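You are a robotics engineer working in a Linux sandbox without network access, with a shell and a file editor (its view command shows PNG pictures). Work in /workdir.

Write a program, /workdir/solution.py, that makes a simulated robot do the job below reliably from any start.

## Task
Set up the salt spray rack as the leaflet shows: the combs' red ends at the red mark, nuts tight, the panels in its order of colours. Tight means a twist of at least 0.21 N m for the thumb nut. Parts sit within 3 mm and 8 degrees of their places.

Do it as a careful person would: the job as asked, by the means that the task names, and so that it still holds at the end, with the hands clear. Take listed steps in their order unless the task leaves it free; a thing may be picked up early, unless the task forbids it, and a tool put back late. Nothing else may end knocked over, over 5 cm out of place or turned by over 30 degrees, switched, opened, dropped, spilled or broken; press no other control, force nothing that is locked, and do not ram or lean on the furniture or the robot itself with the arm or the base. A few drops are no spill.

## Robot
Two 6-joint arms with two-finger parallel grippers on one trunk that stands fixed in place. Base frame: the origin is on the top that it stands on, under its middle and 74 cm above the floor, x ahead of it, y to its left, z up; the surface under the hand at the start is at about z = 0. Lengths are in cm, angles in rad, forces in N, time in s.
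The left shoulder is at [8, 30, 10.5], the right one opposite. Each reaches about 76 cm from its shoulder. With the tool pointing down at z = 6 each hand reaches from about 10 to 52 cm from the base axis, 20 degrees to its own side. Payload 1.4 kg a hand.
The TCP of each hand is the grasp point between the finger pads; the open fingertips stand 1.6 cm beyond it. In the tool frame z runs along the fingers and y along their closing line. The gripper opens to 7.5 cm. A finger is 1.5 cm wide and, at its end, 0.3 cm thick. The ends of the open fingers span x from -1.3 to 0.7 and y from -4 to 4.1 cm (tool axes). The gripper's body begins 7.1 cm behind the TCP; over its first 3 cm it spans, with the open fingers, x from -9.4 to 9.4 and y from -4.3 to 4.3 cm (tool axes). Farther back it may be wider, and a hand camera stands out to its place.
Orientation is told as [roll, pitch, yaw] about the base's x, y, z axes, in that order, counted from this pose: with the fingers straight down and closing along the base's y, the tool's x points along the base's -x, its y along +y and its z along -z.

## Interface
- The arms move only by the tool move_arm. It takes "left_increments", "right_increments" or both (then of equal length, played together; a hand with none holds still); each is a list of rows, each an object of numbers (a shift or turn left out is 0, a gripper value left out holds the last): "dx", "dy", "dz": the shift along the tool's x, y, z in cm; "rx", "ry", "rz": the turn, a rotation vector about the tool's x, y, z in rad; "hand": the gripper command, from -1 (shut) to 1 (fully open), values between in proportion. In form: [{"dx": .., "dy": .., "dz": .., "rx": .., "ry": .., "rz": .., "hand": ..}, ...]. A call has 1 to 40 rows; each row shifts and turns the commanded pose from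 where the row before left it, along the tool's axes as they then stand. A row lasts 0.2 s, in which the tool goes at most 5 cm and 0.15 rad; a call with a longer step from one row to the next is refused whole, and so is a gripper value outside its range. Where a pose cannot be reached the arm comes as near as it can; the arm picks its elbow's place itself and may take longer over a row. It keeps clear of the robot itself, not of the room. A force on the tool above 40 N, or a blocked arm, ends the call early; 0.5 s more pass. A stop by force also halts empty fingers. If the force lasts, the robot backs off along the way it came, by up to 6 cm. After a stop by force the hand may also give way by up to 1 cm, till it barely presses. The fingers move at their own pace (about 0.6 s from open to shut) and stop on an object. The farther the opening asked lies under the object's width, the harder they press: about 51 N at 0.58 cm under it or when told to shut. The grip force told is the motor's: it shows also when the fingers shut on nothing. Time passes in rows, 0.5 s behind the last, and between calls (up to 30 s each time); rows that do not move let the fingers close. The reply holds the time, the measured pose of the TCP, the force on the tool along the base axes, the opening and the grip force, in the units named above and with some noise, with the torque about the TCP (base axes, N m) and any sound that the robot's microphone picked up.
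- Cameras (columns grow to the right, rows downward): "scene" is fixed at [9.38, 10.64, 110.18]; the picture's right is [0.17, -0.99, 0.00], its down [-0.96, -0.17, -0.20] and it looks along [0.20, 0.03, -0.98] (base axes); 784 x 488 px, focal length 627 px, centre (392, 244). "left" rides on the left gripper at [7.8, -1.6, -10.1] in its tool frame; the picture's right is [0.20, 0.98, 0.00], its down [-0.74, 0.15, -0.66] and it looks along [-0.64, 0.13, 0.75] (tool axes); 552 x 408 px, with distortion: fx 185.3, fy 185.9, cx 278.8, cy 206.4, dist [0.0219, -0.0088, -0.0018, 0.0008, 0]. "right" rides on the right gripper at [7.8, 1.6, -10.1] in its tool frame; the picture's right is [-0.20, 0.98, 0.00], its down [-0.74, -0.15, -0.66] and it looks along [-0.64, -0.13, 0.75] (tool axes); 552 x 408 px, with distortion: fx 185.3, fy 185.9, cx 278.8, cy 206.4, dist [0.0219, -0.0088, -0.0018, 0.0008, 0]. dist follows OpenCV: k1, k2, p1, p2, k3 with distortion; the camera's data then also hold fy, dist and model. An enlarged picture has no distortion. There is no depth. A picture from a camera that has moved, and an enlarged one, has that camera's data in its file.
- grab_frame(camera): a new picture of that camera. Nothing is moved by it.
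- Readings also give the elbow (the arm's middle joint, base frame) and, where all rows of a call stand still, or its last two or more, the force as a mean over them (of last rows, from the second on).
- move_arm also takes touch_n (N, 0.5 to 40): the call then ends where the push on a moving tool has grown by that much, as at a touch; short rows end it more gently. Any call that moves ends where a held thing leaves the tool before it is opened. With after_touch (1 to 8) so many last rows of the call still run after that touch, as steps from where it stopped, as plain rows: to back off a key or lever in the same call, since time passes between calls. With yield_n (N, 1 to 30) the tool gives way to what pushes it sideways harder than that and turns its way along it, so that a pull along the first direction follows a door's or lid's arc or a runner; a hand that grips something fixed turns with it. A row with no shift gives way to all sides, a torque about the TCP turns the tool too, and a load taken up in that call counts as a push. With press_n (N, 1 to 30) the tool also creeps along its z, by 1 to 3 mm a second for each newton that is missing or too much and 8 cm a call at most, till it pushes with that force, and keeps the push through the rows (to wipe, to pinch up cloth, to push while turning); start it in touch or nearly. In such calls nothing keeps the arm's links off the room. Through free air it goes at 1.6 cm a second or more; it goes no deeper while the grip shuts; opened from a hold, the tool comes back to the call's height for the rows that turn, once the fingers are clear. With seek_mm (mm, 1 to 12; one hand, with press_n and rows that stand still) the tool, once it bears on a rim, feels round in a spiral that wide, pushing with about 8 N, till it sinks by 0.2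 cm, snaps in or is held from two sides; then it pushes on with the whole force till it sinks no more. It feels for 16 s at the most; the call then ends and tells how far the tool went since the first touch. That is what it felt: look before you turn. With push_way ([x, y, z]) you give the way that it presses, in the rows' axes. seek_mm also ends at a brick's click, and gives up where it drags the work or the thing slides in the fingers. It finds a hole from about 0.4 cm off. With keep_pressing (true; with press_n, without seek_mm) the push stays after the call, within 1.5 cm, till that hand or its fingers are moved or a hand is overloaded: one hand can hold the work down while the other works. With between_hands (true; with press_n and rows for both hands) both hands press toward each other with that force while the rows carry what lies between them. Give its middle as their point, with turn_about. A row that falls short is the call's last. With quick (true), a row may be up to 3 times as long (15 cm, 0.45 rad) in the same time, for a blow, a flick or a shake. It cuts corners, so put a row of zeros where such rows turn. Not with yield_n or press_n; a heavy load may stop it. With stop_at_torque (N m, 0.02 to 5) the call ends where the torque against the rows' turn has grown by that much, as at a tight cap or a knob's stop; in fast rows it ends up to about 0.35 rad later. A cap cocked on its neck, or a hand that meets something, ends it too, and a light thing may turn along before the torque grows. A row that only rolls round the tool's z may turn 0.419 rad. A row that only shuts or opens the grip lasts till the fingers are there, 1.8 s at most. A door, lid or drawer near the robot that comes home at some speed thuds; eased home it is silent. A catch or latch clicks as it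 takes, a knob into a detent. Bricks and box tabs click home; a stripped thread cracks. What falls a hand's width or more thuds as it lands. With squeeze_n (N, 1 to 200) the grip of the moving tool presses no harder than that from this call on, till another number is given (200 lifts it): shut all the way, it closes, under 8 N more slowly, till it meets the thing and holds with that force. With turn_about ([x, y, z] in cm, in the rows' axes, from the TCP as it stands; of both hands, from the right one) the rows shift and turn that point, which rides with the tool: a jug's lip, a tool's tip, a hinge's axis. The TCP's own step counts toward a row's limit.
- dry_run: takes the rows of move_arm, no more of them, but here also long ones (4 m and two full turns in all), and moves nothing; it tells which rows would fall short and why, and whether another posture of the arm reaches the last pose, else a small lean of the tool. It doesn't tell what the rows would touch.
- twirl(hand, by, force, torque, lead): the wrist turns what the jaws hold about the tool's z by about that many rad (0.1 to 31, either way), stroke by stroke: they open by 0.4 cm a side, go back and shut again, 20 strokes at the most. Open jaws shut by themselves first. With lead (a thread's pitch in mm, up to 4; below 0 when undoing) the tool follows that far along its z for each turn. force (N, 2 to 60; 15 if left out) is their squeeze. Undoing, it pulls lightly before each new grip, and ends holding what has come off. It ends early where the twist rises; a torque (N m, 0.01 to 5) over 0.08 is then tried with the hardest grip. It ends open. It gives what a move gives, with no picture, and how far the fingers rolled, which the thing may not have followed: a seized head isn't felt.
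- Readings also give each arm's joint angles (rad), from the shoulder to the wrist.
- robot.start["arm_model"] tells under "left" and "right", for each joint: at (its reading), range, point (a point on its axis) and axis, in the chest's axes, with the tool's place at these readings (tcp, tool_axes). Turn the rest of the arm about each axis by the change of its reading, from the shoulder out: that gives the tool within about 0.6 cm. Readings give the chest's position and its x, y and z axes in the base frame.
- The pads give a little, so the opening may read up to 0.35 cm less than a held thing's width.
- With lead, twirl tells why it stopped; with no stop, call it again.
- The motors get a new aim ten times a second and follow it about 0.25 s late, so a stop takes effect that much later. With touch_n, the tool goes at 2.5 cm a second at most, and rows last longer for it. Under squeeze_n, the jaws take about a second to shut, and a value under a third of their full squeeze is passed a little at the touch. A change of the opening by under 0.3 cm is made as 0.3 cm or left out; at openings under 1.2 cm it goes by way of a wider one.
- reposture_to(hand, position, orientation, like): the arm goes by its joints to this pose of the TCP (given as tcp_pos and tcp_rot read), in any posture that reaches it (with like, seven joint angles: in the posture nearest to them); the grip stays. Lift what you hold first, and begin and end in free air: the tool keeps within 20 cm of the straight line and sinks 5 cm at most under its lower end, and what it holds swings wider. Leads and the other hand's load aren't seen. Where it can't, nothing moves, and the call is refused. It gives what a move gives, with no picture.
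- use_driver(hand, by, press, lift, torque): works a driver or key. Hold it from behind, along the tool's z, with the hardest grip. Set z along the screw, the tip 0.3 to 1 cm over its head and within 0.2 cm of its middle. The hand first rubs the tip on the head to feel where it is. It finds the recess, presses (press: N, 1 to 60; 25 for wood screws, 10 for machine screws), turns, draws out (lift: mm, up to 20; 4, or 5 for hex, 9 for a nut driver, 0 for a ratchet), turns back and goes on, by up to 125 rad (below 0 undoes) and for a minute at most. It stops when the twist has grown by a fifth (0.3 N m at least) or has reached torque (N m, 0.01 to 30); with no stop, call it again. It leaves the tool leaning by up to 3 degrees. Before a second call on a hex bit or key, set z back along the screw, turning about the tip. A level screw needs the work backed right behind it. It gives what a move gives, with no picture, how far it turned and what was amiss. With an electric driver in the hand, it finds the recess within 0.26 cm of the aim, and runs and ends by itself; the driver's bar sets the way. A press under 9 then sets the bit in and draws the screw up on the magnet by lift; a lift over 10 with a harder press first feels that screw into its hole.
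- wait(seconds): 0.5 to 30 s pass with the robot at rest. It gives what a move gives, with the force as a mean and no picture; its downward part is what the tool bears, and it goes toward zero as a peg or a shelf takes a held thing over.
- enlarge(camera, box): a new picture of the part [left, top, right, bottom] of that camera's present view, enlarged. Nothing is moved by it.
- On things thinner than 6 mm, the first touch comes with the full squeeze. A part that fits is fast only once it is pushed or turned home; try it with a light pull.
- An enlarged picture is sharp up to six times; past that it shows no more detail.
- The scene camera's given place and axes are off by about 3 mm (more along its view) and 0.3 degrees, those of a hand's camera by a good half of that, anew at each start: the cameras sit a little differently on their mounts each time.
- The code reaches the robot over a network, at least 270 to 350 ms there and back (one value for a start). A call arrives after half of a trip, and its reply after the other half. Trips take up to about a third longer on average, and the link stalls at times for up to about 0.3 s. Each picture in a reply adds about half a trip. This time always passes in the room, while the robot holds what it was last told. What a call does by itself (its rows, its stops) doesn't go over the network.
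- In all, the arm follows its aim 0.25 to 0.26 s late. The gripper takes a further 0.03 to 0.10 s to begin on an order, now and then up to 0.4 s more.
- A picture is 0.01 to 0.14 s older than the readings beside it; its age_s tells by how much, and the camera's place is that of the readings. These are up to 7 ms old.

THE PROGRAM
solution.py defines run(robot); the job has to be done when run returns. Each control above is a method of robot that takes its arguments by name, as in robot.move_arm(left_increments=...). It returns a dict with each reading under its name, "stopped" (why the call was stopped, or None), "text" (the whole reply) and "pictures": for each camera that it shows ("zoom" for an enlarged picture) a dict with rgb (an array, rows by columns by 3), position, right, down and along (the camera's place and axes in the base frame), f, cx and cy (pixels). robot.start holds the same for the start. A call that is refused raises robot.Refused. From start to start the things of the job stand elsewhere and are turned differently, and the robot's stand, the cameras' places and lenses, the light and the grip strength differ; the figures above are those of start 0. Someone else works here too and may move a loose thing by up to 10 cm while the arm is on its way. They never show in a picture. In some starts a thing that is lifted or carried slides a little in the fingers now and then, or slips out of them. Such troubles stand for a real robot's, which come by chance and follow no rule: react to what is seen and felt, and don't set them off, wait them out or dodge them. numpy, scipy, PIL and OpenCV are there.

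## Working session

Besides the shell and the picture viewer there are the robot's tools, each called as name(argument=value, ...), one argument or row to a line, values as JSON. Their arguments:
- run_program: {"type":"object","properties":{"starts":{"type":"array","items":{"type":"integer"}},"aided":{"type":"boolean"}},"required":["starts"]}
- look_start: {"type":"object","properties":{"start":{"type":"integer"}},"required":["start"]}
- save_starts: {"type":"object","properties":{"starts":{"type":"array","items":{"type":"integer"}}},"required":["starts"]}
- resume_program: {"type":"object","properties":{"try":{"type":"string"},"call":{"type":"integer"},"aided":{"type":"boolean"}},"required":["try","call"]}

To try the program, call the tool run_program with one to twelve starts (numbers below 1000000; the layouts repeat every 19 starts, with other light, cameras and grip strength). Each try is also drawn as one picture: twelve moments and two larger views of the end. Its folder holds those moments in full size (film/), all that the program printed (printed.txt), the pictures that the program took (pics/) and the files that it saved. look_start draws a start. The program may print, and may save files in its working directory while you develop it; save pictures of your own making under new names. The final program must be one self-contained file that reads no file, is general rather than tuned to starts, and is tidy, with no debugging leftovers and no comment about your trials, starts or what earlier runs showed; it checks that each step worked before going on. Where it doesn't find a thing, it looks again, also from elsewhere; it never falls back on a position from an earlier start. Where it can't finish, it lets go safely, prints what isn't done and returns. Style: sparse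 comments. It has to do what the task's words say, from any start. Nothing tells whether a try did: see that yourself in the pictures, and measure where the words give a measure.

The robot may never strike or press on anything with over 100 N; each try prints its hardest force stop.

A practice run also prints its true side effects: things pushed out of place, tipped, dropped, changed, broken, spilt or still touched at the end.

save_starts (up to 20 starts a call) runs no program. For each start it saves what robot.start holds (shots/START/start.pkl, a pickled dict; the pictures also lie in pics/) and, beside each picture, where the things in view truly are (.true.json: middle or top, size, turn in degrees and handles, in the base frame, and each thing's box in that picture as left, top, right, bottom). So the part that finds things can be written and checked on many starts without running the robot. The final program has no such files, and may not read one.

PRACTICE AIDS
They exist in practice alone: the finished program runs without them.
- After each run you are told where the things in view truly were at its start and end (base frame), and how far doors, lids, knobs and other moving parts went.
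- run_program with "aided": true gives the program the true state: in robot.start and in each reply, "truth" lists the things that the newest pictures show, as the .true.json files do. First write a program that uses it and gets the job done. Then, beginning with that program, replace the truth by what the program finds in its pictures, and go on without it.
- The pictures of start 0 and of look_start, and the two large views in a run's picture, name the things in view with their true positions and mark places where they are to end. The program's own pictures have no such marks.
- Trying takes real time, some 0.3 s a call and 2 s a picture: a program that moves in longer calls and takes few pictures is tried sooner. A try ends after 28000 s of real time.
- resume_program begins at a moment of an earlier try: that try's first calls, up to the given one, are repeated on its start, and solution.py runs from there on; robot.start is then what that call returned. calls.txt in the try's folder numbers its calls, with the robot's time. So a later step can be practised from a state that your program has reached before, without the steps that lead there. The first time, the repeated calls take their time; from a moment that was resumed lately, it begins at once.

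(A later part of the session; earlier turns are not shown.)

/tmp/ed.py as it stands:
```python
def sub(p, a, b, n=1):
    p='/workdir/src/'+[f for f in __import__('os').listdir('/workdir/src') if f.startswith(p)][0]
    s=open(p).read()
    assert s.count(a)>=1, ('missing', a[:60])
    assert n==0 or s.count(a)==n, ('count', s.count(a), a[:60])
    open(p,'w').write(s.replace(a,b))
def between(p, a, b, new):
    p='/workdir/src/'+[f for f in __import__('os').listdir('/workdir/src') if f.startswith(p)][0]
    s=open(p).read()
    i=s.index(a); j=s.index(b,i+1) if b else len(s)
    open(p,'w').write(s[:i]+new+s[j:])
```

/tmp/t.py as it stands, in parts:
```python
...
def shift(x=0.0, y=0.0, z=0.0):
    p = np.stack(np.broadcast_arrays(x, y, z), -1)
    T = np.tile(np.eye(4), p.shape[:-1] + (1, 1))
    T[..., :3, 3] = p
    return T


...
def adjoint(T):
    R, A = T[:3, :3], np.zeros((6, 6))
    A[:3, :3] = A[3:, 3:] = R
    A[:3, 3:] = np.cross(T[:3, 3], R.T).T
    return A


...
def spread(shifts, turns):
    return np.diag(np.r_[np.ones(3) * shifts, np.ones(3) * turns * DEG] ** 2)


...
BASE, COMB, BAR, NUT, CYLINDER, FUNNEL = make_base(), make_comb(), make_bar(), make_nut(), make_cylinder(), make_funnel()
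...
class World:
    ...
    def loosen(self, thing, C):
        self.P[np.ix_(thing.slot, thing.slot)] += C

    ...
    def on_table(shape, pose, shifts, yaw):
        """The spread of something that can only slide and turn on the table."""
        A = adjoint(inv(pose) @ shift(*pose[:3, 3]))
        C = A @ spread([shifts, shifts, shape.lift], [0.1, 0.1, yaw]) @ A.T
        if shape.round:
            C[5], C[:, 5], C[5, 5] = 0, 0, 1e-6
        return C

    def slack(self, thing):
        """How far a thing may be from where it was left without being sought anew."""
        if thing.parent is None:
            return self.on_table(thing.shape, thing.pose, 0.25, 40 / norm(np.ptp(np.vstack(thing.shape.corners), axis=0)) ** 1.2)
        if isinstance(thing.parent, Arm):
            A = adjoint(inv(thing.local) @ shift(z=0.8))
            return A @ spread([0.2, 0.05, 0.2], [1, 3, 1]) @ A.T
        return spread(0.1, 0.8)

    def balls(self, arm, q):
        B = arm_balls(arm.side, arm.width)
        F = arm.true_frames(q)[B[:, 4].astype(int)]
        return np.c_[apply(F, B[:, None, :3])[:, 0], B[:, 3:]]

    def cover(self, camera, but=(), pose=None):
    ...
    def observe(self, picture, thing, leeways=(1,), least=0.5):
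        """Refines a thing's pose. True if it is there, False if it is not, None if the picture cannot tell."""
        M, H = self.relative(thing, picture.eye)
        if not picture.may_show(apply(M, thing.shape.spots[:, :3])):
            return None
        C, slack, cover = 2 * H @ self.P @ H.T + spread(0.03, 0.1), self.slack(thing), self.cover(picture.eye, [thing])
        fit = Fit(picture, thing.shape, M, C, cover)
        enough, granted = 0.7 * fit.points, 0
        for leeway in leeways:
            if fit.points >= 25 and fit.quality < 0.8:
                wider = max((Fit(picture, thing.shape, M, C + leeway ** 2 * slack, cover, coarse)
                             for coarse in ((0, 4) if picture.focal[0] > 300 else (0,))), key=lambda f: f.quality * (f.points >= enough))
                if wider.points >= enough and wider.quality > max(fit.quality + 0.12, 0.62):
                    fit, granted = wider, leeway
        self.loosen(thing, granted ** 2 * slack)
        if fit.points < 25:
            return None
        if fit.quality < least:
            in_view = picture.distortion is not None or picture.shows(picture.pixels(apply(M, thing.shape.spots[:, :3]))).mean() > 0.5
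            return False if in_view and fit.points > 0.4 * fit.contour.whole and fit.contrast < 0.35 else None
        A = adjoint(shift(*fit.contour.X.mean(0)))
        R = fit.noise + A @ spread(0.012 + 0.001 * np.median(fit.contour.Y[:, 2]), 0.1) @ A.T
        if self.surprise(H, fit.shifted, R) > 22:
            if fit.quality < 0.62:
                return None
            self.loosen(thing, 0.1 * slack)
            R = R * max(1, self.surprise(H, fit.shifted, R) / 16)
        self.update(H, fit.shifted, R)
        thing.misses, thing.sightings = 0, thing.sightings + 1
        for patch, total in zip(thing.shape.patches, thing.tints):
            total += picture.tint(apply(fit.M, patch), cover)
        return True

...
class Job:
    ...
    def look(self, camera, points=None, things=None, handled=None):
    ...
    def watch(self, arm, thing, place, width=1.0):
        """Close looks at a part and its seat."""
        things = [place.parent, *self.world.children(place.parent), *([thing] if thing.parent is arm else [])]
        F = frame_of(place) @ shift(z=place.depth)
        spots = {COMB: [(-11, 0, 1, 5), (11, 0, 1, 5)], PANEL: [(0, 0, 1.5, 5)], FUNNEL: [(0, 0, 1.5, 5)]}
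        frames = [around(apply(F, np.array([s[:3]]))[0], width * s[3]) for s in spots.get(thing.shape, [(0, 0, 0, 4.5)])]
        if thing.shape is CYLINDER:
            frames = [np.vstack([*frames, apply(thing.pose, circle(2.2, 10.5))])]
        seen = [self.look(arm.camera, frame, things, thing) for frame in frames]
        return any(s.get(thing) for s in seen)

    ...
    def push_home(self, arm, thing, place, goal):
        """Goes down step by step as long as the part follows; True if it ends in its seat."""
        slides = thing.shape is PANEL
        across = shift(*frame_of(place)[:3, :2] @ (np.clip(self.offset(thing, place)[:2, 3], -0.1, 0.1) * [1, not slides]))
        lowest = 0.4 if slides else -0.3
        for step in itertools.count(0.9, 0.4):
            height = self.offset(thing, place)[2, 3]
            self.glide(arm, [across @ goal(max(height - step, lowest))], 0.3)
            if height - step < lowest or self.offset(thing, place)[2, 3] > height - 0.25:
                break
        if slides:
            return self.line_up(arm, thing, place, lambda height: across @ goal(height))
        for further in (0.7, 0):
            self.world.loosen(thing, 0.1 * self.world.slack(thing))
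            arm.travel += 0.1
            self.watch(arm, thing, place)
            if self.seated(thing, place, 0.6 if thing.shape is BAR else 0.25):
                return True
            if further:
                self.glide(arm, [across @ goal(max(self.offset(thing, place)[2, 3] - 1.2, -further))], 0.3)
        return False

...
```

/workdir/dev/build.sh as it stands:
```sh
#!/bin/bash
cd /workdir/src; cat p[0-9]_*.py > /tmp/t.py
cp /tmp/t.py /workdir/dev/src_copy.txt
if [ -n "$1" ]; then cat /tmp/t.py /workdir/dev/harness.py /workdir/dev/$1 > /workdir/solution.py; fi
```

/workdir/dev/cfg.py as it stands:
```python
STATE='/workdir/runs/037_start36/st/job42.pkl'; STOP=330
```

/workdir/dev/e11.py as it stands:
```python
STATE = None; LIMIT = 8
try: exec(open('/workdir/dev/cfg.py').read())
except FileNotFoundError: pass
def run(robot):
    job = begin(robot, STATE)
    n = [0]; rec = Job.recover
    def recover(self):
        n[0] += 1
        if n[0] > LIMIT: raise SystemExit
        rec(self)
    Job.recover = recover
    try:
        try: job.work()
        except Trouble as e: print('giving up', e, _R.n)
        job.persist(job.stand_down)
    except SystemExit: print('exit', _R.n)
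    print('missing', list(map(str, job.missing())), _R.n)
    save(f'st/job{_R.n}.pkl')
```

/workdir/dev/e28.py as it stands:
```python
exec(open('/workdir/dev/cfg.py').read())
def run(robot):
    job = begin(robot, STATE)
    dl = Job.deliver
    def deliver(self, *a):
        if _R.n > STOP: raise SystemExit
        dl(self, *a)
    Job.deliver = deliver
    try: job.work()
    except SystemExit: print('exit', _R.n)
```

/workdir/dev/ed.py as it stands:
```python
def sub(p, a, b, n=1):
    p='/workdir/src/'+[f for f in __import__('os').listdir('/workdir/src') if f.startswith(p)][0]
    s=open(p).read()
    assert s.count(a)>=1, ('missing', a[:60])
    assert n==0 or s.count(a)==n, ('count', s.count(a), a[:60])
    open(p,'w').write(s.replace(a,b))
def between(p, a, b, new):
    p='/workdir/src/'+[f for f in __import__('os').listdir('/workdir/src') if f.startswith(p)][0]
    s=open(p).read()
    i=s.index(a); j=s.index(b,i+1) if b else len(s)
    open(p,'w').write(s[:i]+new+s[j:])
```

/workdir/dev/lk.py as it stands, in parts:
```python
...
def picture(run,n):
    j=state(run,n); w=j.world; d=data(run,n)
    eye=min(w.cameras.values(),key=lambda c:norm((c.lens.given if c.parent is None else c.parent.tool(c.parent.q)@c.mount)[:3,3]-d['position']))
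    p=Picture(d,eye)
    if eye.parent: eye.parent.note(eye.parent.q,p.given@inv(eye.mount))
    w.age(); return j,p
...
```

View /workdir/view/s.png

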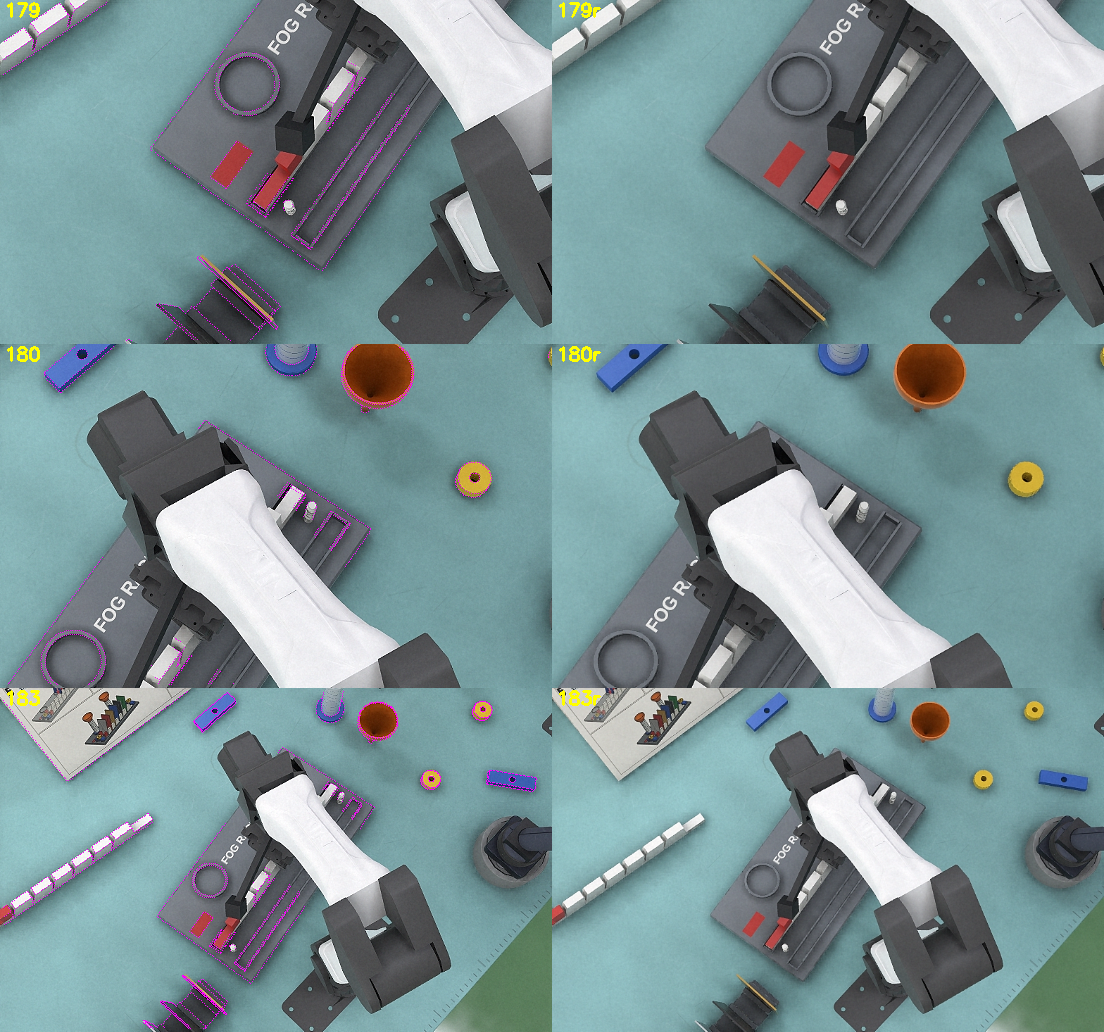

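```bash
cd /workdir/dev; export OMP_NUM_THREADS=1 OPENBLAS_NUM_THREADS=1; grep -n "slack" ../src/*; cat > /tmp/a.py <<'E'
from ed import *
between('p4','    def slack(','    def balls(','''    def slack(self, thing, leeway=1.0):
        """How far a thing may be from where it was left without being sought anew."""
        if thing.parent is None:
            extent = norm(np.ptp(np.vstack(thing.shape.corners), axis=0))
            return leeway ** 2 * self.on_table(thing.shape, thing.pose, 0.25, 40 / extent ** 1.2)
        if isinstance(thing.parent, Arm):
            A = adjoint(inv(thing.local) @ shift(z=0.8))
            rock = leeway if thing.shape is FUNNEL else 0.4 * min(leeway, 1)  # the pads keep the other parts square
            return A @ spread([0.2 * leeway, 0.04 * min(leeway, 1), 0.2 * leeway], [rock, 3 * leeway, rock]) @ A.T
        return leeway ** 2 * spread(0.1, 0.8)

''')
sub('p4','C, slack, cover = 2 * H @ self.P @ H.T + spread(0.03, 0.1), self.slack(thing), self.cover(picture.eye, [thing])','C, cover = 2 * H @ self.P @ H.T + spread(0.03, 0.1), self.cover(picture.eye, [thing])')
sub('p4','C + leeway ** 2 * slack, cover, coarse)','C + self.slack(thing, leeway), cover, coarse)')
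sub('p4','self.loosen(thing, granted ** 2 * slack)','self.loosen(thing, self.slack(thing, granted))')
sub('p4','self.loosen(thing, 0.1 * slack)','self.loosen(thing, self.slack(thing, 0.3))')
sub('p7','0.1 * self.world.slack(thing)','self.world.slack(thing, 0.3)')
sub('p7','''        seen = [self.look(arm.camera, frame, things, thing) for frame in frames]
''','''        if thing.shape is COMB:
            self.look(self.world.cameras["scene"], np.vstack(frames), things)
        seen = [self.look(arm.camera, frame, things, thing) for frame in frames]
''')
E
python /tmp/a.py;  echo "STATE='/workdir/runs/037_start36/st/job27.pkl'; STOP=200" > cfg.py; ./build.sh e28.py
```

```text
../src/p4_world.py:156:    def slack(self, thing):
../src/p4_world.py:210:        C, slack, cover = 2 * H @ self.P @ H.T + spread(0.03, 0.1), self.slack(thing), self.cover(picture.eye, [thing])
../src/p4_world.py:215:                wider = max((Fit(picture, thing.shape, M, C + leeway ** 2 * slack, cover, coarse)
../src/p4_world.py:219:        self.loosen(thing, granted ** 2 * slack)
../src/p4_world.py:230:            self.loosen(thing, 0.1 * slack)
../src/p7_job.py:397:            self.world.loosen(thing, 0.1 * self.world.slack(thing))
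```

resume_program(
  try="037_start36",
  call=27,
)

```text
start 36: the program ran to its end; ended at 291 s after 193 calls; force stops 0; side effects: none; picture: runs/043_start36/film.png
truly, at the start (base frame, cm): rack base middle [25.5, 25.4, 2.5], turned -82.0 degrees; slotted comb middle [45.9, 47.4, 1.6], turned -100.0 degrees; clamp bar middle [48.3, 13.5, 0.5], turned -3.0 degrees; slotted comb middle [44.2, 5.6, 1.6], turned -92.0 degrees; clamp bar middle [7.1, -9.7, 0.5], turned 123.0 degrees; silver test panel middle [17.4, 54.0, 5.6], turned -88.0 degrees; red test panel middle [17.0, 66.0, 5.6], turned -88.0 degrees; gold test panel middle [17.7, 46.0, 5.6], turned -88.0 degrees; blue test panel middle [17.1, 62.0, 5.6], turned -88.0 degrees; black test panel middle [17.6, 50.3, 5.6], turned -88.0 degrees; green test panel middle [17.3, 58.0, 5.6], turned -88.0 degrees; fog cylinder middle [35.4, 0.6, 5.0], turned 0.0 degrees; fog funnel middle [27.2, 0.0, 3.9], turned 68.0 degrees; fog cylinder middle [46.1, -23.8, 5.0], turned -55.0 degrees; fog funnel middle [27.4, -19.0, 3.9], turned 102.0 degrees; thumb nut middle [16.1, -1.1, 0.8], turned -160.0 degrees
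truly, at the end (base frame, cm): rack base middle [25.5, 25.4, 2.5], turned -82.0 degrees; slotted comb middle [19.7, 24.6, 3.0], turned -82.0 degrees; clamp bar middle [19.8, 38.6, 2.9], turned -82.0 degrees; slotted comb middle [24.0, 25.3, 3.0], turned -82.0 degrees; clamp bar middle [23.8, 11.3, 2.9], turned -82.0 degrees; silver test panel middle [17.4, 54.0, 5.6], turned -88.0 degrees; red test panel middle [17.0, 66.0, 5.6], turned -88.0 degrees; gold test panel middle [17.7, 46.0, 5.6], turned -88.0 degrees; blue test panel middle [17.1, 62.0, 5.6], turned -88.0 degrees; black test panel middle [17.6, 50.3, 5.6], turned -88.0 degrees; green test panel middle [17.3, 58.0, 5.6], turned -88.0 degrees; fog cylinder middle [35.4, 0.6, 5.0], turned 0.0 degrees; fog funnel middle [27.2, 0.0, 3.9], turned 68.0 degrees; fog cylinder middle [46.1, -23.8, 5.0], turned -55.0 degrees; fog funnel middle [27.4, -19.0, 3.9], turned 102.0 degrees; thumb nut middle [16.1, -1.1, 0.8], turned -160.0 degrees
exit 220
```

```bash
cd /workdir/dev; df -h /workdir | tail -1; du -sh ../runs; echo "STATE=None; LIMIT=10" > cfg.py; ./build.sh e11.py
```

```text
/dev/vda        252G  5.3G   76G   7% /
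3.8G	../runs
```

run_program(
  starts=[30,33,34,37,38,39,41,44,46,48,50,51],
)

```text
start 30: the program ran to its end; ended at 2181 s after 1405 calls; force stops 0; side effects: none; picture: runs/044_start30/film.png
truly, at the start (base frame, cm): rack base middle [26.8, -18.6, 2.5], turned -80.0 degrees; slotted comb middle [51.9, -11.0, 1.6], turned -89.0 degrees; clamp bar middle [25.6, -44.0, 0.5], turned 60.0 degrees; slotted comb middle [47.0, -38.9, 1.6], turned -86.0 degrees; clamp bar middle [43.3, -72.7, 0.5], turned -171.0 degrees; silver test panel middle [20.5, 10.2, 5.6], turned -81.0 degrees; red test panel middle [18.5, 22.0, 5.6], turned -81.0 degrees; gold test panel middle [21.8, 2.3, 5.6], turned -81.0 degrees; blue test panel middle [19.2, 18.1, 5.6], turned -81.0 degrees; black test panel middle [21.1, 6.6, 5.6], turned -81.0 degrees; green test panel middle [19.9, 14.1, 5.6], turned -81.0 degrees; fog cylinder middle [40.6, -43.2, 5.0], turned -145.0 degrees; fog funnel middle [27.1, -53.4, 3.9], turned 153.0 degrees; fog cylinder middle [13.2, -50.8, 5.0], turned -168.0 degrees; fog funnel middle [39.3, -72.3, 3.9], turned -57.0 degrees; thumb nut middle [3.5, -50.5, 0.8], turned 148.0 degrees
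truly, at the end (base frame, cm): rack base middle [26.7, -18.6, 2.5], turned -80.0 degrees; slotted comb middle [20.9, -19.6, 3.0], turned -80.0 degrees; clamp bar middle [20.7, -5.7, 2.9], turned 100.0 degrees; slotted comb middle [25.3, -18.9, 3.0], turned -80.0 degrees; clamp bar middle [25.4, -32.9, 2.9], turned -80.0 degrees; silver test panel middle [21.6, -11.2, 6.8], turned -80.0 degrees; red test panel middle [22.4, -14.7, 6.8], turned -80.0 degrees; gold test panel middle [22.9, -18.1, 6.8], turned -80.0 degrees; blue test panel middle [23.4, -21.6, 6.8], turned -80.0 degrees; black test panel middle [24.2, -25.0, 6.8], turned -80.0 degrees; green test panel middle [24.6, -28.5, 6.8], turned -80.0 degrees; fog cylinder middle [33.0, -25.1, 6.4], turned -91.0 degrees; fog funnel middle [30.4, -10.4, 11.0], turned 113.0 degrees; fog cylinder middle [30.4, -10.4, 6.4], turned -37.0 degrees; fog funnel middle [33.0, -25.1, 11.0], turned -3.0 degrees; thumb nut middle [20.7, -5.7, 4.2], turned 71.0 degrees
trying anew: the bar is not where it was
trying anew: the base or a bar is not found
trying anew: the funnel is not where it was
trying anew: the fingers do not get round the nut
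the silver panel does not sit well
the green panel does not sit well
missing [] 1405

start 33: the program ran to its end; ended at 2742 s after 1812 calls; force stops 0; side effects: none; picture: runs/044_start33/film.png
truly, at the start (base frame, cm): rack base middle [31.0, 21.8, 2.5], turned -89.0 degrees; slotted comb middle [44.7, 34.1, 1.6], turned -89.0 degrees; clamp bar middle [19.2, -28.7, 0.5], turned 107.0 degrees; slotted comb middle [43.5, -2.3, 1.6], turned 86.0 degrees; clamp bar middle [36.8, -5.0, 0.5], turned -8.0 degrees; silver test panel middle [32.0, 52.2, 5.6], turned -66.0 degrees; red test panel middle [27.1, 63.1, 5.6], turned -66.0 degrees; gold test panel middle [35.3, 44.9, 5.6], turned -66.0 degrees; blue test panel middle [28.7, 59.5, 5.6], turned -66.0 degrees; black test panel middle [33.5, 48.9, 5.6], turned -66.0 degrees; green test panel middle [30.4, 55.9, 5.6], turned -66.0 degrees; fog cylinder middle [29.1, -33.0, 5.0], turned -61.0 degrees; fog funnel middle [17.7, -20.8, 3.9], turned -40.0 degrees; fog cylinder middle [13.9, 6.8, 5.0], turned -103.0 degrees; fog funnel middle [16.8, -3.4, 3.9], turned 70.0 degrees; thumb nut middle [27.3, -8.6, 0.8], turned -144.0 degrees
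truly, at the end (base frame, cm): rack base middle [30.9, 21.8, 2.5], turned -89.0 degrees; slotted comb middle [29.4, 21.9, 3.0], turned -89.0 degrees; clamp bar middle [27.4, 8.0, 2.9], turned 91.0 degrees; slotted comb middle [25.0, 21.8, 3.0], turned -89.0 degrees; clamp bar middle [27.0, 35.5, 2.9], turned 90.0 degrees; silver test panel middle [26.9, 29.9, 6.8], turned -89.0 degrees; red test panel middle [27.0, 26.4, 6.8], turned -89.0 degrees; gold test panel middle [27.1, 22.9, 6.8], turned -89.0 degrees; blue test panel middle [27.6, 19.4, 6.8], turned -89.0 degrees; black test panel middle [27.3, 15.9, 6.8], turned -89.0 degrees; green test panel middle [27.3, 12.4, 6.8], turned -89.0 degrees; fog cylinder middle [36.1, 14.3, 6.4], turned 18.0 degrees; fog funnel middle [36.1, 14.3, 11.0], turned -12.0 degrees; fog cylinder middle [35.8, 29.4, 6.4], turned -57.0 degrees; fog funnel middle [35.9, 29.4, 11.0], turned 157.0 degrees; thumb nut middle [27.0, 35.6, 4.2], turned -107.0 degrees
trying anew: the left arm was stopped: stopped in row 8 (left hand): the held thing left the tool; the commanded pose is now the measured one
the comb has left the hand
trying anew: the fingers do not get round the comb
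trying anew: the fingers do not get round the bar
trying anew: the nut does not go into its place
trying anew: the cylinder does not go into its place
the green panel does not sit well
the blue panel does not sit well
the blue panel does not sit well
the red panel does not sit well
the silver panel does not sit well
the blue panel does not sit well
missing ['red panel', 'blue panel', 'silver panel'] 1812

start 34: the program ran to its end; ended at 331 s after 214 calls; force stops 0; side effects: none; picture: runs/044_start34/film.png
truly, at the start (base frame, cm): rack base middle [20.1, -5.6, 2.5], turned 88.0 degrees; slotted comb middle [48.0, 7.4, 1.6], turned -87.0 degrees; clamp bar middle [56.1, -44.9, 0.5], turned -51.0 degrees; slotted comb middle [44.5, -17.5, 1.6], turned -90.0 degrees; clamp bar middle [21.5, -26.6, 0.5], turned -121.0 degrees; silver test panel middle [34.1, 23.2, 5.6], turned -81.0 degrees; red test panel middle [32.3, 35.1, 5.6], turned -81.0 degrees; gold test panel middle [35.3, 15.3, 5.6], turned -81.0 degrees; blue test panel middle [32.9, 31.1, 5.6], turned -81.0 degrees; black test panel middle [34.6, 19.6, 5.6], turned -81.0 degrees; green test panel middle [33.5, 27.2, 5.6], turned -81.0 degrees; fog cylinder middle [36.9, 3.5, 5.0], turned -44.0 degrees; fog funnel middle [25.7, -50.9, 3.9], turned 155.0 degrees; fog cylinder middle [36.2, -7.9, 5.0], turned -30.0 degrees; fog funnel middle [37.9, -27.9, 3.9], turned -23.0 degrees; thumb nut middle [21.9, -36.7, 0.8], turned -104.0 degrees
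truly, at the end (base frame, cm): rack base middle [20.1, -5.6, 2.5], turned 88.0 degrees; slotted comb middle [26.0, -5.8, 3.0], turned 88.0 degrees; clamp bar middle [23.4, -19.5, 2.9], turned -92.0 degrees; slotted comb middle [21.5, -5.6, 3.0], turned 88.0 degrees; clamp bar middle [21.5, -26.6, 0.5], turned -121.0 degrees; silver test panel middle [34.1, 23.2, 5.6], turned -81.0 degrees; red test panel middle [32.3, 35.1, 5.6], turned -81.0 degrees; gold test panel middle [35.3, 15.3, 5.6], turned -81.0 degrees; blue test panel middle [32.9, 31.1, 5.6], turned -81.0 degrees; black test panel middle [34.6, 19.6, 5.6], turned -81.0 degrees; green test panel middle [33.5, 27.2, 5.6], turned -81.0 degrees; fog cylinder middle [36.9, 3.5, 5.0], turned -44.0 degrees; fog funnel middle [25.7, -50.9, 3.9], turned 155.0 degrees; fog cylinder middle [36.2, -7.9, 5.0], turned -30.0 degrees; fog funnel middle [37.9, -27.9, 3.9], turned -23.0 degrees; thumb nut middle [21.9, -36.7, 0.8], turned -104.0 degrees
trying anew: no way to bring the bar to its place
trying anew: no way to bring the bar to its place
trying anew: no way to bring the bar to its place
trying anew: no way to bring the bar to its place
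trying anew: no way to bring the bar to its place
trying anew: no way to bring the bar to its place
trying anew: no way to bring the bar to its place
trying anew: no way to bring the bar to its place
trying anew: no way to bring the bar to its place
trying anew: no way to bring the bar to its place
trying anew: no way to bring the bar to its place
exit 214
missing ['funnel', 'funnel', 'cylinder', 'cylinder', 'nut', 'nut', 'bar', 'red panel', 'blue panel', 'green panel', 'silver panel', 'black panel', 'gold panel'] 214

start 37: the program ran to its end; ended at 1682 s after 1050 calls; force stops 0; side effects: none; picture: runs/044_start37/film.png
truly, at the start (base frame, cm): rack base middle [30.5, 26.6, 2.5], turned -87.0 degrees; slotted comb middle [43.7, 47.2, 1.6], turned 91.0 degrees; clamp bar middle [3.7, 11.1, 0.5], turned -161.0 degrees; slotted comb middle [48.9, 9.7, 1.6], turned -96.0 degrees; clamp bar middle [18.2, 17.3, 0.5], turned 4.0 degrees; silver test panel middle [18.1, 57.7, 5.6], turned -60.0 degrees; red test panel middle [12.0, 68.0, 5.6], turned -60.0 degrees; gold test panel middle [22.2, 50.8, 5.6], turned -60.0 degrees; blue test panel middle [14.0, 64.6, 5.6], turned -60.0 degrees; black test panel middle [20.0, 54.5, 5.6], turned -60.0 degrees; green test panel middle [16.1, 61.1, 5.6], turned -60.0 degrees; fog cylinder middle [16.2, 37.9, 5.0], turned 4.0 degrees; fog funnel middle [9.9, 13.4, 3.9], turned 128.0 degrees; fog cylinder middle [31.0, -0.2, 5.0], turned 4.0 degrees; fog funnel middle [17.3, -19.4, 3.9], turned 87.0 degrees; thumb nut middle [23.2, 0.4, 0.8], turned -62.0 degrees
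truly, at the end (base frame, cm): rack base middle [30.4, 26.6, 2.5], turned -88.0 degrees; slotted comb middle [28.9, 26.6, 3.0], turned -88.0 degrees; clamp bar middle [27.3, 12.6, 2.9], turned -88.0 degrees; slotted comb middle [24.5, 26.4, 3.0], turned -88.0 degrees; clamp bar middle [26.1, 40.3, 2.9], turned 92.0 degrees; silver test panel middle [26.2, 34.6, 6.8], turned -88.0 degrees; red test panel middle [26.4, 31.1, 6.8], turned -88.0 degrees; gold test panel middle [26.9, 27.6, 6.8], turned -88.0 degrees; blue test panel middle [26.7, 24.1, 6.8], turned -88.0 degrees; black test panel middle [27.0, 20.6, 6.8], turned -88.0 degrees; green test panel middle [27.3, 17.1, 6.8], turned -88.0 degrees; fog cylinder middle [35.7, 19.4, 6.4], turned -69.0 degrees; fog funnel middle [35.7, 19.4, 11.0], turned -129.0 degrees; fog cylinder middle [35.2, 34.2, 6.4], turned 67.0 degrees; fog funnel middle [35.2, 34.2, 11.0], turned -173.0 degrees; thumb nut middle [26.1, 40.2, 4.2], turned 109.0 degrees
trying anew: the bar is not seen in its place
missing [] 1050

start 38: the program ran to its end; ended at 1832 s after 1148 calls; force stops 0; side effects: none; picture: runs/044_start38/film.png
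truly, at the start (base frame, cm): rack base middle [27.7, 18.2, 2.5], turned -94.0 degrees; slotted comb middle [46.6, 37.8, 1.6], turned -103.0 degrees; clamp bar middle [34.9, -20.7, 0.5], turned 171.0 degrees; slotted comb middle [43.9, -2.0, 1.6], turned -90.0 degrees; clamp bar middle [6.5, -9.2, 0.5], turned 108.0 degrees; silver test panel middle [21.2, 47.1, 5.6], turned -61.0 degrees; red test panel middle [15.3, 57.6, 5.6], turned -61.0 degrees; gold test panel middle [25.1, 40.2, 5.6], turned -61.0 degrees; blue test panel middle [17.3, 54.1, 5.6], turned -61.0 degrees; black test panel middle [23.0, 43.9, 5.6], turned -61.0 degrees; green test panel middle [19.2, 50.6, 5.6], turned -61.0 degrees; fog cylinder middle [16.8, -8.6, 5.0], turned 79.0 degrees; fog funnel middle [37.3, -7.1, 4.7], turned 45.0 degrees; fog cylinder middle [25.6, -15.8, 5.0], turned 75.0 degrees; fog funnel middle [31.6, -30.7, 3.9], turned -169.0 degrees; thumb nut middle [23.7, -4.1, 0.8], turned -50.0 degrees
truly, at the end (base frame, cm): rack base middle [27.7, 18.1, 2.5], turned -95.0 degrees; slotted comb middle [26.2, 18.3, 3.0], turned -95.0 degrees; clamp bar middle [22.7, 4.7, 2.9], turned 85.0 degrees; slotted comb middle [21.9, 18.7, 3.0], turned -95.0 degrees; clamp bar middle [25.3, 32.2, 2.9], turned -96.0 degrees; silver test panel middle [25.0, 26.6, 6.8], turned -95.0 degrees; red test panel middle [24.3, 23.1, 6.8], turned -95.0 degrees; gold test panel middle [24.1, 19.6, 6.8], turned -95.0 degrees; blue test panel middle [23.9, 16.1, 6.8], turned -95.0 degrees; black test panel middle [23.7, 12.6, 6.8], turned -95.0 degrees; green test panel middle [23.1, 9.2, 6.8], turned -95.0 degrees; fog cylinder middle [33.5, 25.1, 6.4], turned 132.0 degrees; fog funnel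 middle [33.6, 25.1, 11.1], turned -36.0 degrees; fog cylinder middle [32.1, 10.2, 6.4], turned 115.0 degrees; fog funnel middle [32.1, 10.2, 11.0], turned 115.0 degrees; thumb nut middle [25.3, 32.2, 4.2], turned -176.0 degrees
trying anew: the funnel is not where it was
missing [] 1148

start 39: the program ran to its end; ended at 1934 s after 1125 calls; force stops 0; side effects: none; picture: runs/044_start39/film.png
truly, at the start (base frame, cm): rack base middle [31.1, 11.8, 2.5], turned -89.0 degrees; slotted comb middle [44.5, 28.6, 1.6], turned -81.0 degrees; clamp bar middle [15.1, -38.8, 0.5], turned 55.0 degrees; slotted comb middle [49.4, -9.3, 1.6], turned -90.0 degrees; clamp bar middle [19.4, -23.6, 0.5], turned 121.0 degrees; silver test panel middle [30.8, 40.1, 5.6], turned -106.0 degrees; red test panel middle [34.1, 51.6, 5.6], turned -106.0 degrees; gold test panel middle [28.6, 32.4, 5.6], turned -106.0 degrees; blue test panel middle [33.0, 47.8, 5.6], turned -106.0 degrees; black test panel middle [29.8, 36.5, 5.6], turned -106.0 degrees; green test panel middle [31.9, 43.9, 5.6], turned -106.0 degrees; fog cylinder middle [39.8, -14.8, 5.0], turned -120.0 degrees; fog cylinder middle [44.2, -22.8, 5.0], turned -71.0 degrees; fog funnel middle [32.1, -21.6, 3.9], turned 85.0 degrees; thumb nut middle [26.3, -33.8, 0.8], turned -25.0 degrees; thumb nut middle [16.1, -30.7, 0.8], turned -20.0 degrees
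truly, at the end (base frame, cm): rack base middle [31.2, 11.8, 2.5], turned -88.0 degrees; slotted comb middle [29.7, 11.7, 3.0], turned -88.0 degrees; clamp bar middle [26.9, 25.4, 2.9], turned 92.0 degrees; slotted comb middle [25.3, 11.6, 3.0], turned -88.0 degrees; clamp bar middle [27.9, -2.1, 2.9], turned 93.0 degrees; silver test panel middle [27.1, 19.8, 6.8], turned -88.0 degrees; red test panel middle [27.3, 16.3, 6.8], turned -88.0 degrees; gold test panel middle [27.5, 12.8, 6.8], turned -88.0 degrees; blue test panel middle [27.5, 9.3, 6.8], turned -88.0 degrees; black test panel middle [27.7, 5.8, 6.8], turned -88.0 degrees; green test panel middle [27.7, 2.3, 6.8], turned -88.0 degrees; fog cylinder middle [36.1, 19.4, 6.4], turned -117.0 degrees; fog funnel middle [36.1, 19.4, 11.0], turned -117.0 degrees; fog cylinder middle [36.5, 4.5, 6.4], turned -39.0 degrees; fog funnel middle [36.5, 4.5, 11.0], turned -125.0 degrees; thumb nut middle [27.9, -2.1, 4.2], turned -98.0 degrees
missing [] 1125

start 41: the program ran to its end; ended at 1218 s after 755 calls; force stops 0; side effects: fog panel5 is still touched; picture: runs/044_start41/film.png
truly, at the start (base frame, cm): rack base middle [25.4, 9.4, 2.5], turned -96.0 degrees; slotted comb middle [41.9, 30.3, 1.6], turned -95.0 degrees; clamp bar middle [20.9, -12.8, 0.5], turned -50.0 degrees; slotted comb middle [47.2, -6.1, 1.6], turned -93.0 degrees; clamp bar middle [7.8, -17.2, 0.5], turned -115.0 degrees; silver test panel middle [21.1, 42.8, 5.6], turned -107.0 degrees; red test panel middle [24.6, 54.3, 5.6], turned -107.0 degrees; gold test panel middle [18.7, 35.2, 5.6], turned -107.0 degrees; blue test panel middle [23.4, 50.5, 5.6], turned -107.0 degrees; black test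 panel middle [20.0, 39.3, 5.6], turned -107.0 degrees; green test panel middle [22.2, 46.7, 5.6], turned -107.0 degrees; fog cylinder middle [55.1, -20.7, 5.0], turned 89.0 degrees; fog funnel middle [22.7, -39.8, 3.9], turned 139.0 degrees; fog cylinder middle [36.3, -21.1, 5.0], turned -58.0 degrees; fog funnel middle [42.2, -39.1, 3.9], turned -168.0 degrees; thumb nut middle [15.8, -24.7, 0.8], turned 171.0 degrees
truly, at the end (base frame, cm): rack base middle [25.2, 9.3, 2.5], turned -96.0 degrees; slotted comb middle [23.8, 9.4, 3.0], turned -96.0 degrees; clamp bar middle [23.0, 23.5, 2.9], turned -96.0 degrees; slotted comb middle [19.3, 9.9, 3.0], turned -96.0 degrees; clamp bar middle [20.1, -4.1, 2.9], turned -96.0 degrees; silver test panel middle [21.1, 42.8, 5.6], turned -107.0 degrees; red test panel middle [24.6, 54.3, 5.6], turned -107.0 degrees; gold test panel middle [18.7, 35.2, 5.6], turned -107.0 degrees; blue test panel middle [23.4, 50.5, 5.6], turned -107.0 degrees; black test panel middle [20.0, 39.3, 5.6], turned -107.0 degrees; green test panel middle [20.7, -0.7, 10.4], turned -97.0 degrees; fog cylinder middle [55.1, -20.7, 5.0], turned 89.0 degrees; fog funnel middle [22.7, -39.8, 3.9], turned 139.0 degrees; fog cylinder middle [36.3, -21.1, 5.0], turned -58.0 degrees; fog funnel middle [42.2, -39.1, 3.9], turned -168.0 degrees; thumb nut middle [20.1, -4.0, 4.2], turned 147.0 degrees
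trying anew: the green panel is not seen in the hand
trying anew: the green panel is not seen in the hand
trying anew: the green panel is not seen in the hand
trying anew: the green panel is not seen in the hand
trying anew: the green panel is not seen in the hand
trying anew: the green panel is not seen in the hand
trying anew: the green panel is not seen in the hand
trying anew: the green panel is not seen in the hand
trying anew: the green panel is not seen in the hand
trying anew: the green panel is not seen in the hand
trying anew: the green panel is not seen in the hand
exit 755
missing ['funnel', 'funnel', 'cylinder', 'cylinder', 'red panel', 'blue panel', 'green panel', 'silver panel', 'black panel', 'gold panel'] 755

start 44: the program ran to its end; ended at 1353 s after 758 calls; force stops 0; side effects: none; picture: runs/044_start44/film.png
truly, at the start (base frame, cm): rack base middle [31.2, 22.8, 2.5], turned -87.0 degrees; slotted comb middle [45.8, 47.2, 1.6], turned -91.0 degrees; clamp bar middle [30.1, -1.2, 0.5], turned 163.0 degrees; slotted comb middle [45.4, 15.3, 1.6], turned -91.0 degrees; clamp bar middle [38.4, -1.5, 0.5], turned 76.0 degrees; silver test panel middle [26.0, 52.8, 5.6], turned -53.0 degrees; red test panel middle [18.7, 62.3, 5.6], turned -53.0 degrees; gold test panel middle [30.9, 46.4, 5.6], turned -53.0 degrees; blue test panel middle [21.2, 59.1, 5.6], turned -53.0 degrees; black test panel middle [28.3, 49.9, 5.6], turned -53.0 degrees; green test panel middle [23.6, 56.0, 5.6], turned -53.0 degrees; fog cylinder middle [15.4, 16.3, 5.0], turned 50.0 degrees; fog funnel middle [15.4, -11.2, 3.9], turned 86.0 degrees; fog cylinder middle [27.5, -26.2, 5.0], turned -126.0 degrees; fog funnel middle [32.0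, -11.8, 3.9], turned -96.0 degrees; thumb nut middle [24.6, -8.8, 0.8], turned 171.0 degrees
truly, at the end (base frame, cm): rack base middle [31.1, 22.8, 2.5], turned -87.0 degrees; slotted comb middle [25.2, 22.5, 3.0], turned -87.0 degrees; clamp bar middle [28.1, 8.8, 2.9], turned 93.0 degrees; slotted comb middle [29.6, 22.7, 3.0], turned -87.0 degrees; clamp bar middle [26.8, 36.4, 2.9], turned 92.0 degrees; silver test panel middle [26.0, 52.8, 5.6], turned -53.0 degrees; red test panel middle [26.5, 75.2, 0.1], turned 93.0 degrees; gold test panel middle [27.3, 23.7, 6.8], turned -87.0 degrees; blue test panel middle [27.5, 20.2, 6.8], turned -87.0 degrees; black test panel middle [28.1, 16.8, 6.8], turned -87.0 degrees; green test panel middle [27.8, 13.2, 6.8], turned -87.0 degrees; fog cylinder middle [15.4, 16.3, 5.0], turned 50.0 degrees; fog funnel middle [15.4, -11.2, 3.9], turned 86.0 degrees; fog cylinder middle [27.5, -26.2, 5.0], turned -126.0 degrees; fog funnel middle [32.0, -11.8, 3.9], turned -96.0 degrees; thumb nut middle [26.7, 36.4, 4.2], turned 161.0 degrees
trying anew: the left arm was stopped: stopped in row 5 (left hand): the held thing left the tool; the commanded pose is now the measured one
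the red panel has left the hand
trying anew: no way to bring the red panel to its place
trying anew: no way to bring the red panel to its place
trying anew: no way to bring the red panel to its place
trying anew: no way to bring the red panel to its place
trying anew: no way to bring the red panel to its place
trying anew: no way to bring the red panel to its place
trying anew: no way to bring the red panel to its place
trying anew: no way to bring the red panel to its place
trying anew: no way to bring the red panel to its place
trying anew: no way to bring the red panel to its place
exit 758
missing ['funnel', 'funnel', 'cylinder', 'cylinder', 'red panel', 'silver panel', 'black panel'] 758

start 46: the program ran to its end; ended at 2782 s after 1639 calls; force stops 0; side effects: none; picture: runs/044_start46/film.png
truly, at the start (base frame, cm): rack base middle [25.6, -20.7, 2.5], turned -106.0 degrees; slotted comb middle [43.3, 3.2, 1.6], turned -95.0 degrees; clamp bar middle [28.7, -69.7, 0.5], turned 97.0 degrees; slotted comb middle [46.8, -41.5, 1.6], turned -99.0 degrees; clamp bar middle [21.6, -49.3, 0.5], turned -178.0 degrees; silver test panel middle [21.3, 8.4, 5.6], turned -125.0 degrees; red test panel middle [28.3, 18.1, 5.6], turned -125.0 degrees; gold test panel middle [16.7, 1.8, 5.6], turned -125.0 degrees; blue test panel middle [26.0, 14.9, 5.6], turned -125.0 degrees; black test panel middle [19.2, 5.4, 5.6], turned -125.0 degrees; green test panel middle [23.6, 11.6, 5.6], turned -125.0 degrees; fog cylinder middle [4.9, -57.4, 5.0], turned 11.0 degrees; fog funnel middle [34.9, -51.7, 3.9], turned 23.0 degrees; fog cylinder middle [14.9, -59.3, 5.0], turned 24.0 degrees; fog funnel middle [41.3, -65.2, 3.9], turned 92.0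 degrees; thumb nut middle [33.7, -43.8, 0.8], turned -72.0 degrees
truly, at the end (base frame, cm): rack base middle [25.5, -20.7, 2.5], turned -106.0 degrees; slotted comb middle [19.9, -19.1, 3.0], turned -106.0 degrees; clamp bar middle [18.2, -33.0, 2.9], turned -106.0 degrees; slotted comb middle [24.1, -20.3, 3.0], turned -106.0 degrees; clamp bar middle [25.8, -6.4, 2.9], turned -105.0 degrees; silver test panel middle [24.2, -11.9, 6.8], turned 74.0 degrees; red test panel middle [23.2, -15.2, 6.8], turned 74.0 degrees; gold test panel middle [22.2, -18.6, 6.8], turned 74.0 degrees; blue test panel middle [21.3, -22.0, 6.8], turned 74.0 degrees; black test panel middle [20.3, -25.3, 6.8], turned 74.0 degrees; green test panel middle [19.4, -28.7, 6.8], turned -106.0 degrees; fog cylinder middle [32.5, -14.9, 6.4], turned 89.0 degrees; fog funnel middle [28.4, -29.3, 11.1], turned 172.0 degrees; fog cylinder middle [28.4, -29.3, 6.4], turned 100.0 degrees; fog funnel middle [32.5, -14.9, 11.0], turned -151.0 degrees; thumb nut middle [25.7, -6.5, 4.2], turned -176.0 degrees
trying anew: the bar is not where it was
trying anew: no clear way for the left arm
trying anew: no clear way for the left arm
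the silver panel does not sit well
the red panel does not sit well
missing [] 1639

start 48: the program ran to its end; ended at 2229 s after 1354 calls; force stops 0; side effects: none; picture: runs/044_start48/film.png
truly, at the start (base frame, cm): rack base middle [30.9, -10.6, 2.5], turned -91.0 degrees; slotted comb middle [47.4, -1.1, 1.6], turned -91.0 degrees; clamp bar middle [24.1, -50.0, 0.5], turned -3.0 degrees; slotted comb middle [43.4, -21.7, 1.6], turned -87.0 degrees; clamp bar middle [45.1, -48.6, 0.5], turned 67.0 degrees; silver test panel middle [26.1, 19.5, 5.6], turned -73.0 degrees; red test panel middle [22.5, 31.0, 5.6], turned -73.0 degrees; gold test panel middle [28.5, 11.9, 5.6], turned -73.0 degrees; blue test panel middle [23.7, 27.2, 5.6], turned -73.0 degrees; black test panel middle [27.2, 16.0, 5.6], turned -73.0 degrees; green test panel middle [24.9, 23.3, 5.6], turned -73.0 degrees; fog cylinder middle [14.8, 2.9, 5.0], turned 15.0 degrees; fog funnel middle [22.7, -34.9, 3.9], turned -150.0 degrees; fog cylinder middle [14.2, -59.6, 5.0], turned 164.0 degrees; fog funnel middle [35.5, -58.2, 3.9], turned 49.0 degrees; thumb nut middle [17.2, -44.9, 0.8], turned -37.0 degrees
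truly, at the end (base frame, cm): rack base middle [30.8, -10.7, 2.5], turned -91.0 degrees; slotted comb middle [24.9, -10.6, 3.0], turned -91.0 degrees; clamp bar middle [26.9, -24.4, 2.9], turned 90.0 degrees; slotted comb middle [29.3, -10.7, 3.0], turned -91.0 degrees; clamp bar middle [27.3, 3.2, 2.9], turned 89.0 degrees; silver test panel middle [27.2, -2.6, 6.8], turned -91.0 degrees; red test panel middle [27.3, -6.1, 6.8], turned -91.0 degrees; gold test panel middle [27.2, -9.6, 6.8], turned -91.0 degrees; blue test panel middle [27.0, -13.1, 6.8], turned -91.0 degrees; black test panel middle [27.0, -16.6, 6.8], turned -91.0 degrees; green test panel middle [26.9, -20.1, 6.8], turned -91.0 degrees; fog cylinder middle [35.9, -3.3, 6.4], turned 44.0 degrees; fog funnel middle [35.9, -18.3, 11.1], turned -76.0 degrees; fog cylinder middle [35.8, -18.3, 6.4], turned -92.0 degrees; fog funnel middle [35.9, -3.3, 11.1], turned 124.0 degrees; thumb nut middle [27.3, 3.1, 4.2], turned -3.0 degrees
the black panel does not sit well
the red panel does not sit well
missing [] 1354

start 50: the program ran to its end; ended at 2053 s after 1301 calls; force stops 0; side effects: none; picture: runs/044_start50/film.png
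truly, at the start (base frame, cm): rack base middle [28.1, 30.7, 2.5], turned -92.0 degrees; slotted comb middle [42.9, 48.7, 1.6], turned -88.0 degrees; clamp bar middle [12.8, 13.9, 0.5], turned 114.0 degrees; slotted comb middle [43.0, 14.3, 1.6], turned -85.0 degrees; clamp bar middle [12.1, -15.8, 0.5], turned -51.0 degrees; silver test panel middle [18.8, 60.5, 5.6], turned -123.0 degrees; red test panel middle [25.4, 70.5, 5.6], turned -123.0 degrees; gold test panel middle [14.5, 53.8, 5.6], turned -123.0 degrees; blue test panel middle [23.2, 67.2, 5.6], turned -123.0 degrees; black test panel middle [16.8, 57.4, 5.6], turned -123.0 degrees; green test panel middle [21.0, 63.8, 5.6], turned -123.0 degrees; fog cylinder middle [24.5, 8.4, 5.0], turned 34.0 degrees; fog funnel middle [31.5, -22.6, 3.9], turned 133.0 degrees; fog cylinder middle [12.4, -0.9, 5.0], turned 56.0 degrees; fog funnel middle [33.6, 3.0, 3.9], turned -100.0 degrees; thumb nut middle [21.2, -1.2, 0.8], turned 94.0 degrees
truly, at the end (base frame, cm): rack base middle [27.9, 30.6, 2.5], turned -93.0 degrees; slotted comb middle [22.0, 30.9, 3.0], turned -93.0 degrees; clamp bar middle [24.9, 44.6, 2.9], turned 87.0 degrees; slotted comb middle [26.4, 30.7, 3.0], turned -93.0 degrees; clamp bar middle [23.7, 17.0, 2.9], turned 87.0 degrees; silver test panel middle [24.5, 38.9, 6.8], turned 87.0 degrees; red test panel middle [24.4, 35.4, 6.8], turned 87.0 degrees; gold test panel middle [24.3, 31.9, 6.8], turned 87.0 degrees; blue test panel middle [24.1, 28.4, 6.8], turned 87.0 degrees; black test panel middle [24.0, 24.9, 6.8], turned 87.0 degrees; green test panel middle [23.9, 21.4, 6.8], turned 87.0 degrees; fog funnel middle [32.7, 22.9, 11.1], turned 176.0 degrees; fog cylinder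 middle [32.6, 22.9, 6.4], turned 127.0 degrees; fog funnel middle [33.4, 37.9, 11.1], turned -59.0 degrees; thumb nut middle [24.9, 44.5, 4.2], turned -144.0 degrees; thumb nut middle [23.6, 17.0, 4.2], turned 6.0 degrees
the black panel does not sit well
missing [] 1301

start 51: the program ran to its end; ended at 2070 s after 1320 calls; force stops 0; side effects: none; picture: runs/044_start51/film.png
truly, at the start (base frame, cm): rack base middle [32.1, -20.1, 2.5], turned -88.0 degrees; slotted comb middle [43.9, -1.8, 1.6], turned -88.0 degrees; clamp bar middle [39.0, -44.4, 0.5], turned 99.0 degrees; slotted comb middle [46.2, -35.5, 1.6], turned -88.0 degrees; clamp bar middle [18.6, -25.9, 0.5], turned -178.0 degrees; silver test panel middle [20.0, 10.6, 5.6], turned -108.0 degrees; red test panel middle [23.7, 22.0, 5.6], turned -108.0 degrees; gold test panel middle [17.6, 2.9, 5.6], turned -108.0 degrees; blue test panel middle [22.5, 18.2, 5.6], turned -108.0 degrees; black test panel middle [18.9, 7.1, 5.6], turned -108.0 degrees; green test panel middle [21.3, 14.4, 5.6], turned -108.0 degrees; fog cylinder middle [45.3, -62.9, 5.0], turned 73.0 degrees; fog funnel middle [28.5, -47.6, 3.9], turned 165.0 degrees; fog cylinder middle [17.4, -67.9, 5.0], turned 136.0 degrees; fog funnel middle [16.2, -52.4, 3.9], turned -94.0 degrees; thumb nut middle [9.8, -52.6, 0.8], turned 91.0 degrees
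truly, at the end (base frame, cm): rack base middle [32.2, -20.0, 2.5], turned -88.0 degrees; slotted comb middle [26.3, -20.2, 3.0], turned -88.0 degrees; clamp bar middle [27.9, -6.4, 2.9], turned 92.0 degrees; slotted comb middle [30.7, -20.1, 3.0], turned -88.0 degrees; clamp bar middle [28.9, -33.9, 2.9], turned 93.0 degrees; silver test panel middle [28.3, -12.1, 6.8], turned 92.0 degrees; red test panel middle [28.2, -15.6, 6.8], turned -88.0 degrees; gold test panel middle [28.3, -19.1, 6.8], turned -88.0 degrees; blue test panel middle [28.5, -22.6, 6.8], turned -88.0 degrees; black test panel middle [28.6, -26.1, 6.8], turned -88.0 degrees; green test panel middle [28.8, -29.6, 6.8], turned -88.0 degrees; fog cylinder middle [37.6, -27.3, 6.4], turned 91.0 degrees; fog funnel middle [37.6, -27.3, 11.0], turned -149.0 degrees; fog cylinder middle [37.1, -12.3, 6.4], turned -101.0 degrees; fog funnel middle [37.1, -12.3, 11.0], turned -124.0 degrees; thumb nut middle [29.0, -33.9, 4.2], turned -97.0 degrees
missing [] 1320
```

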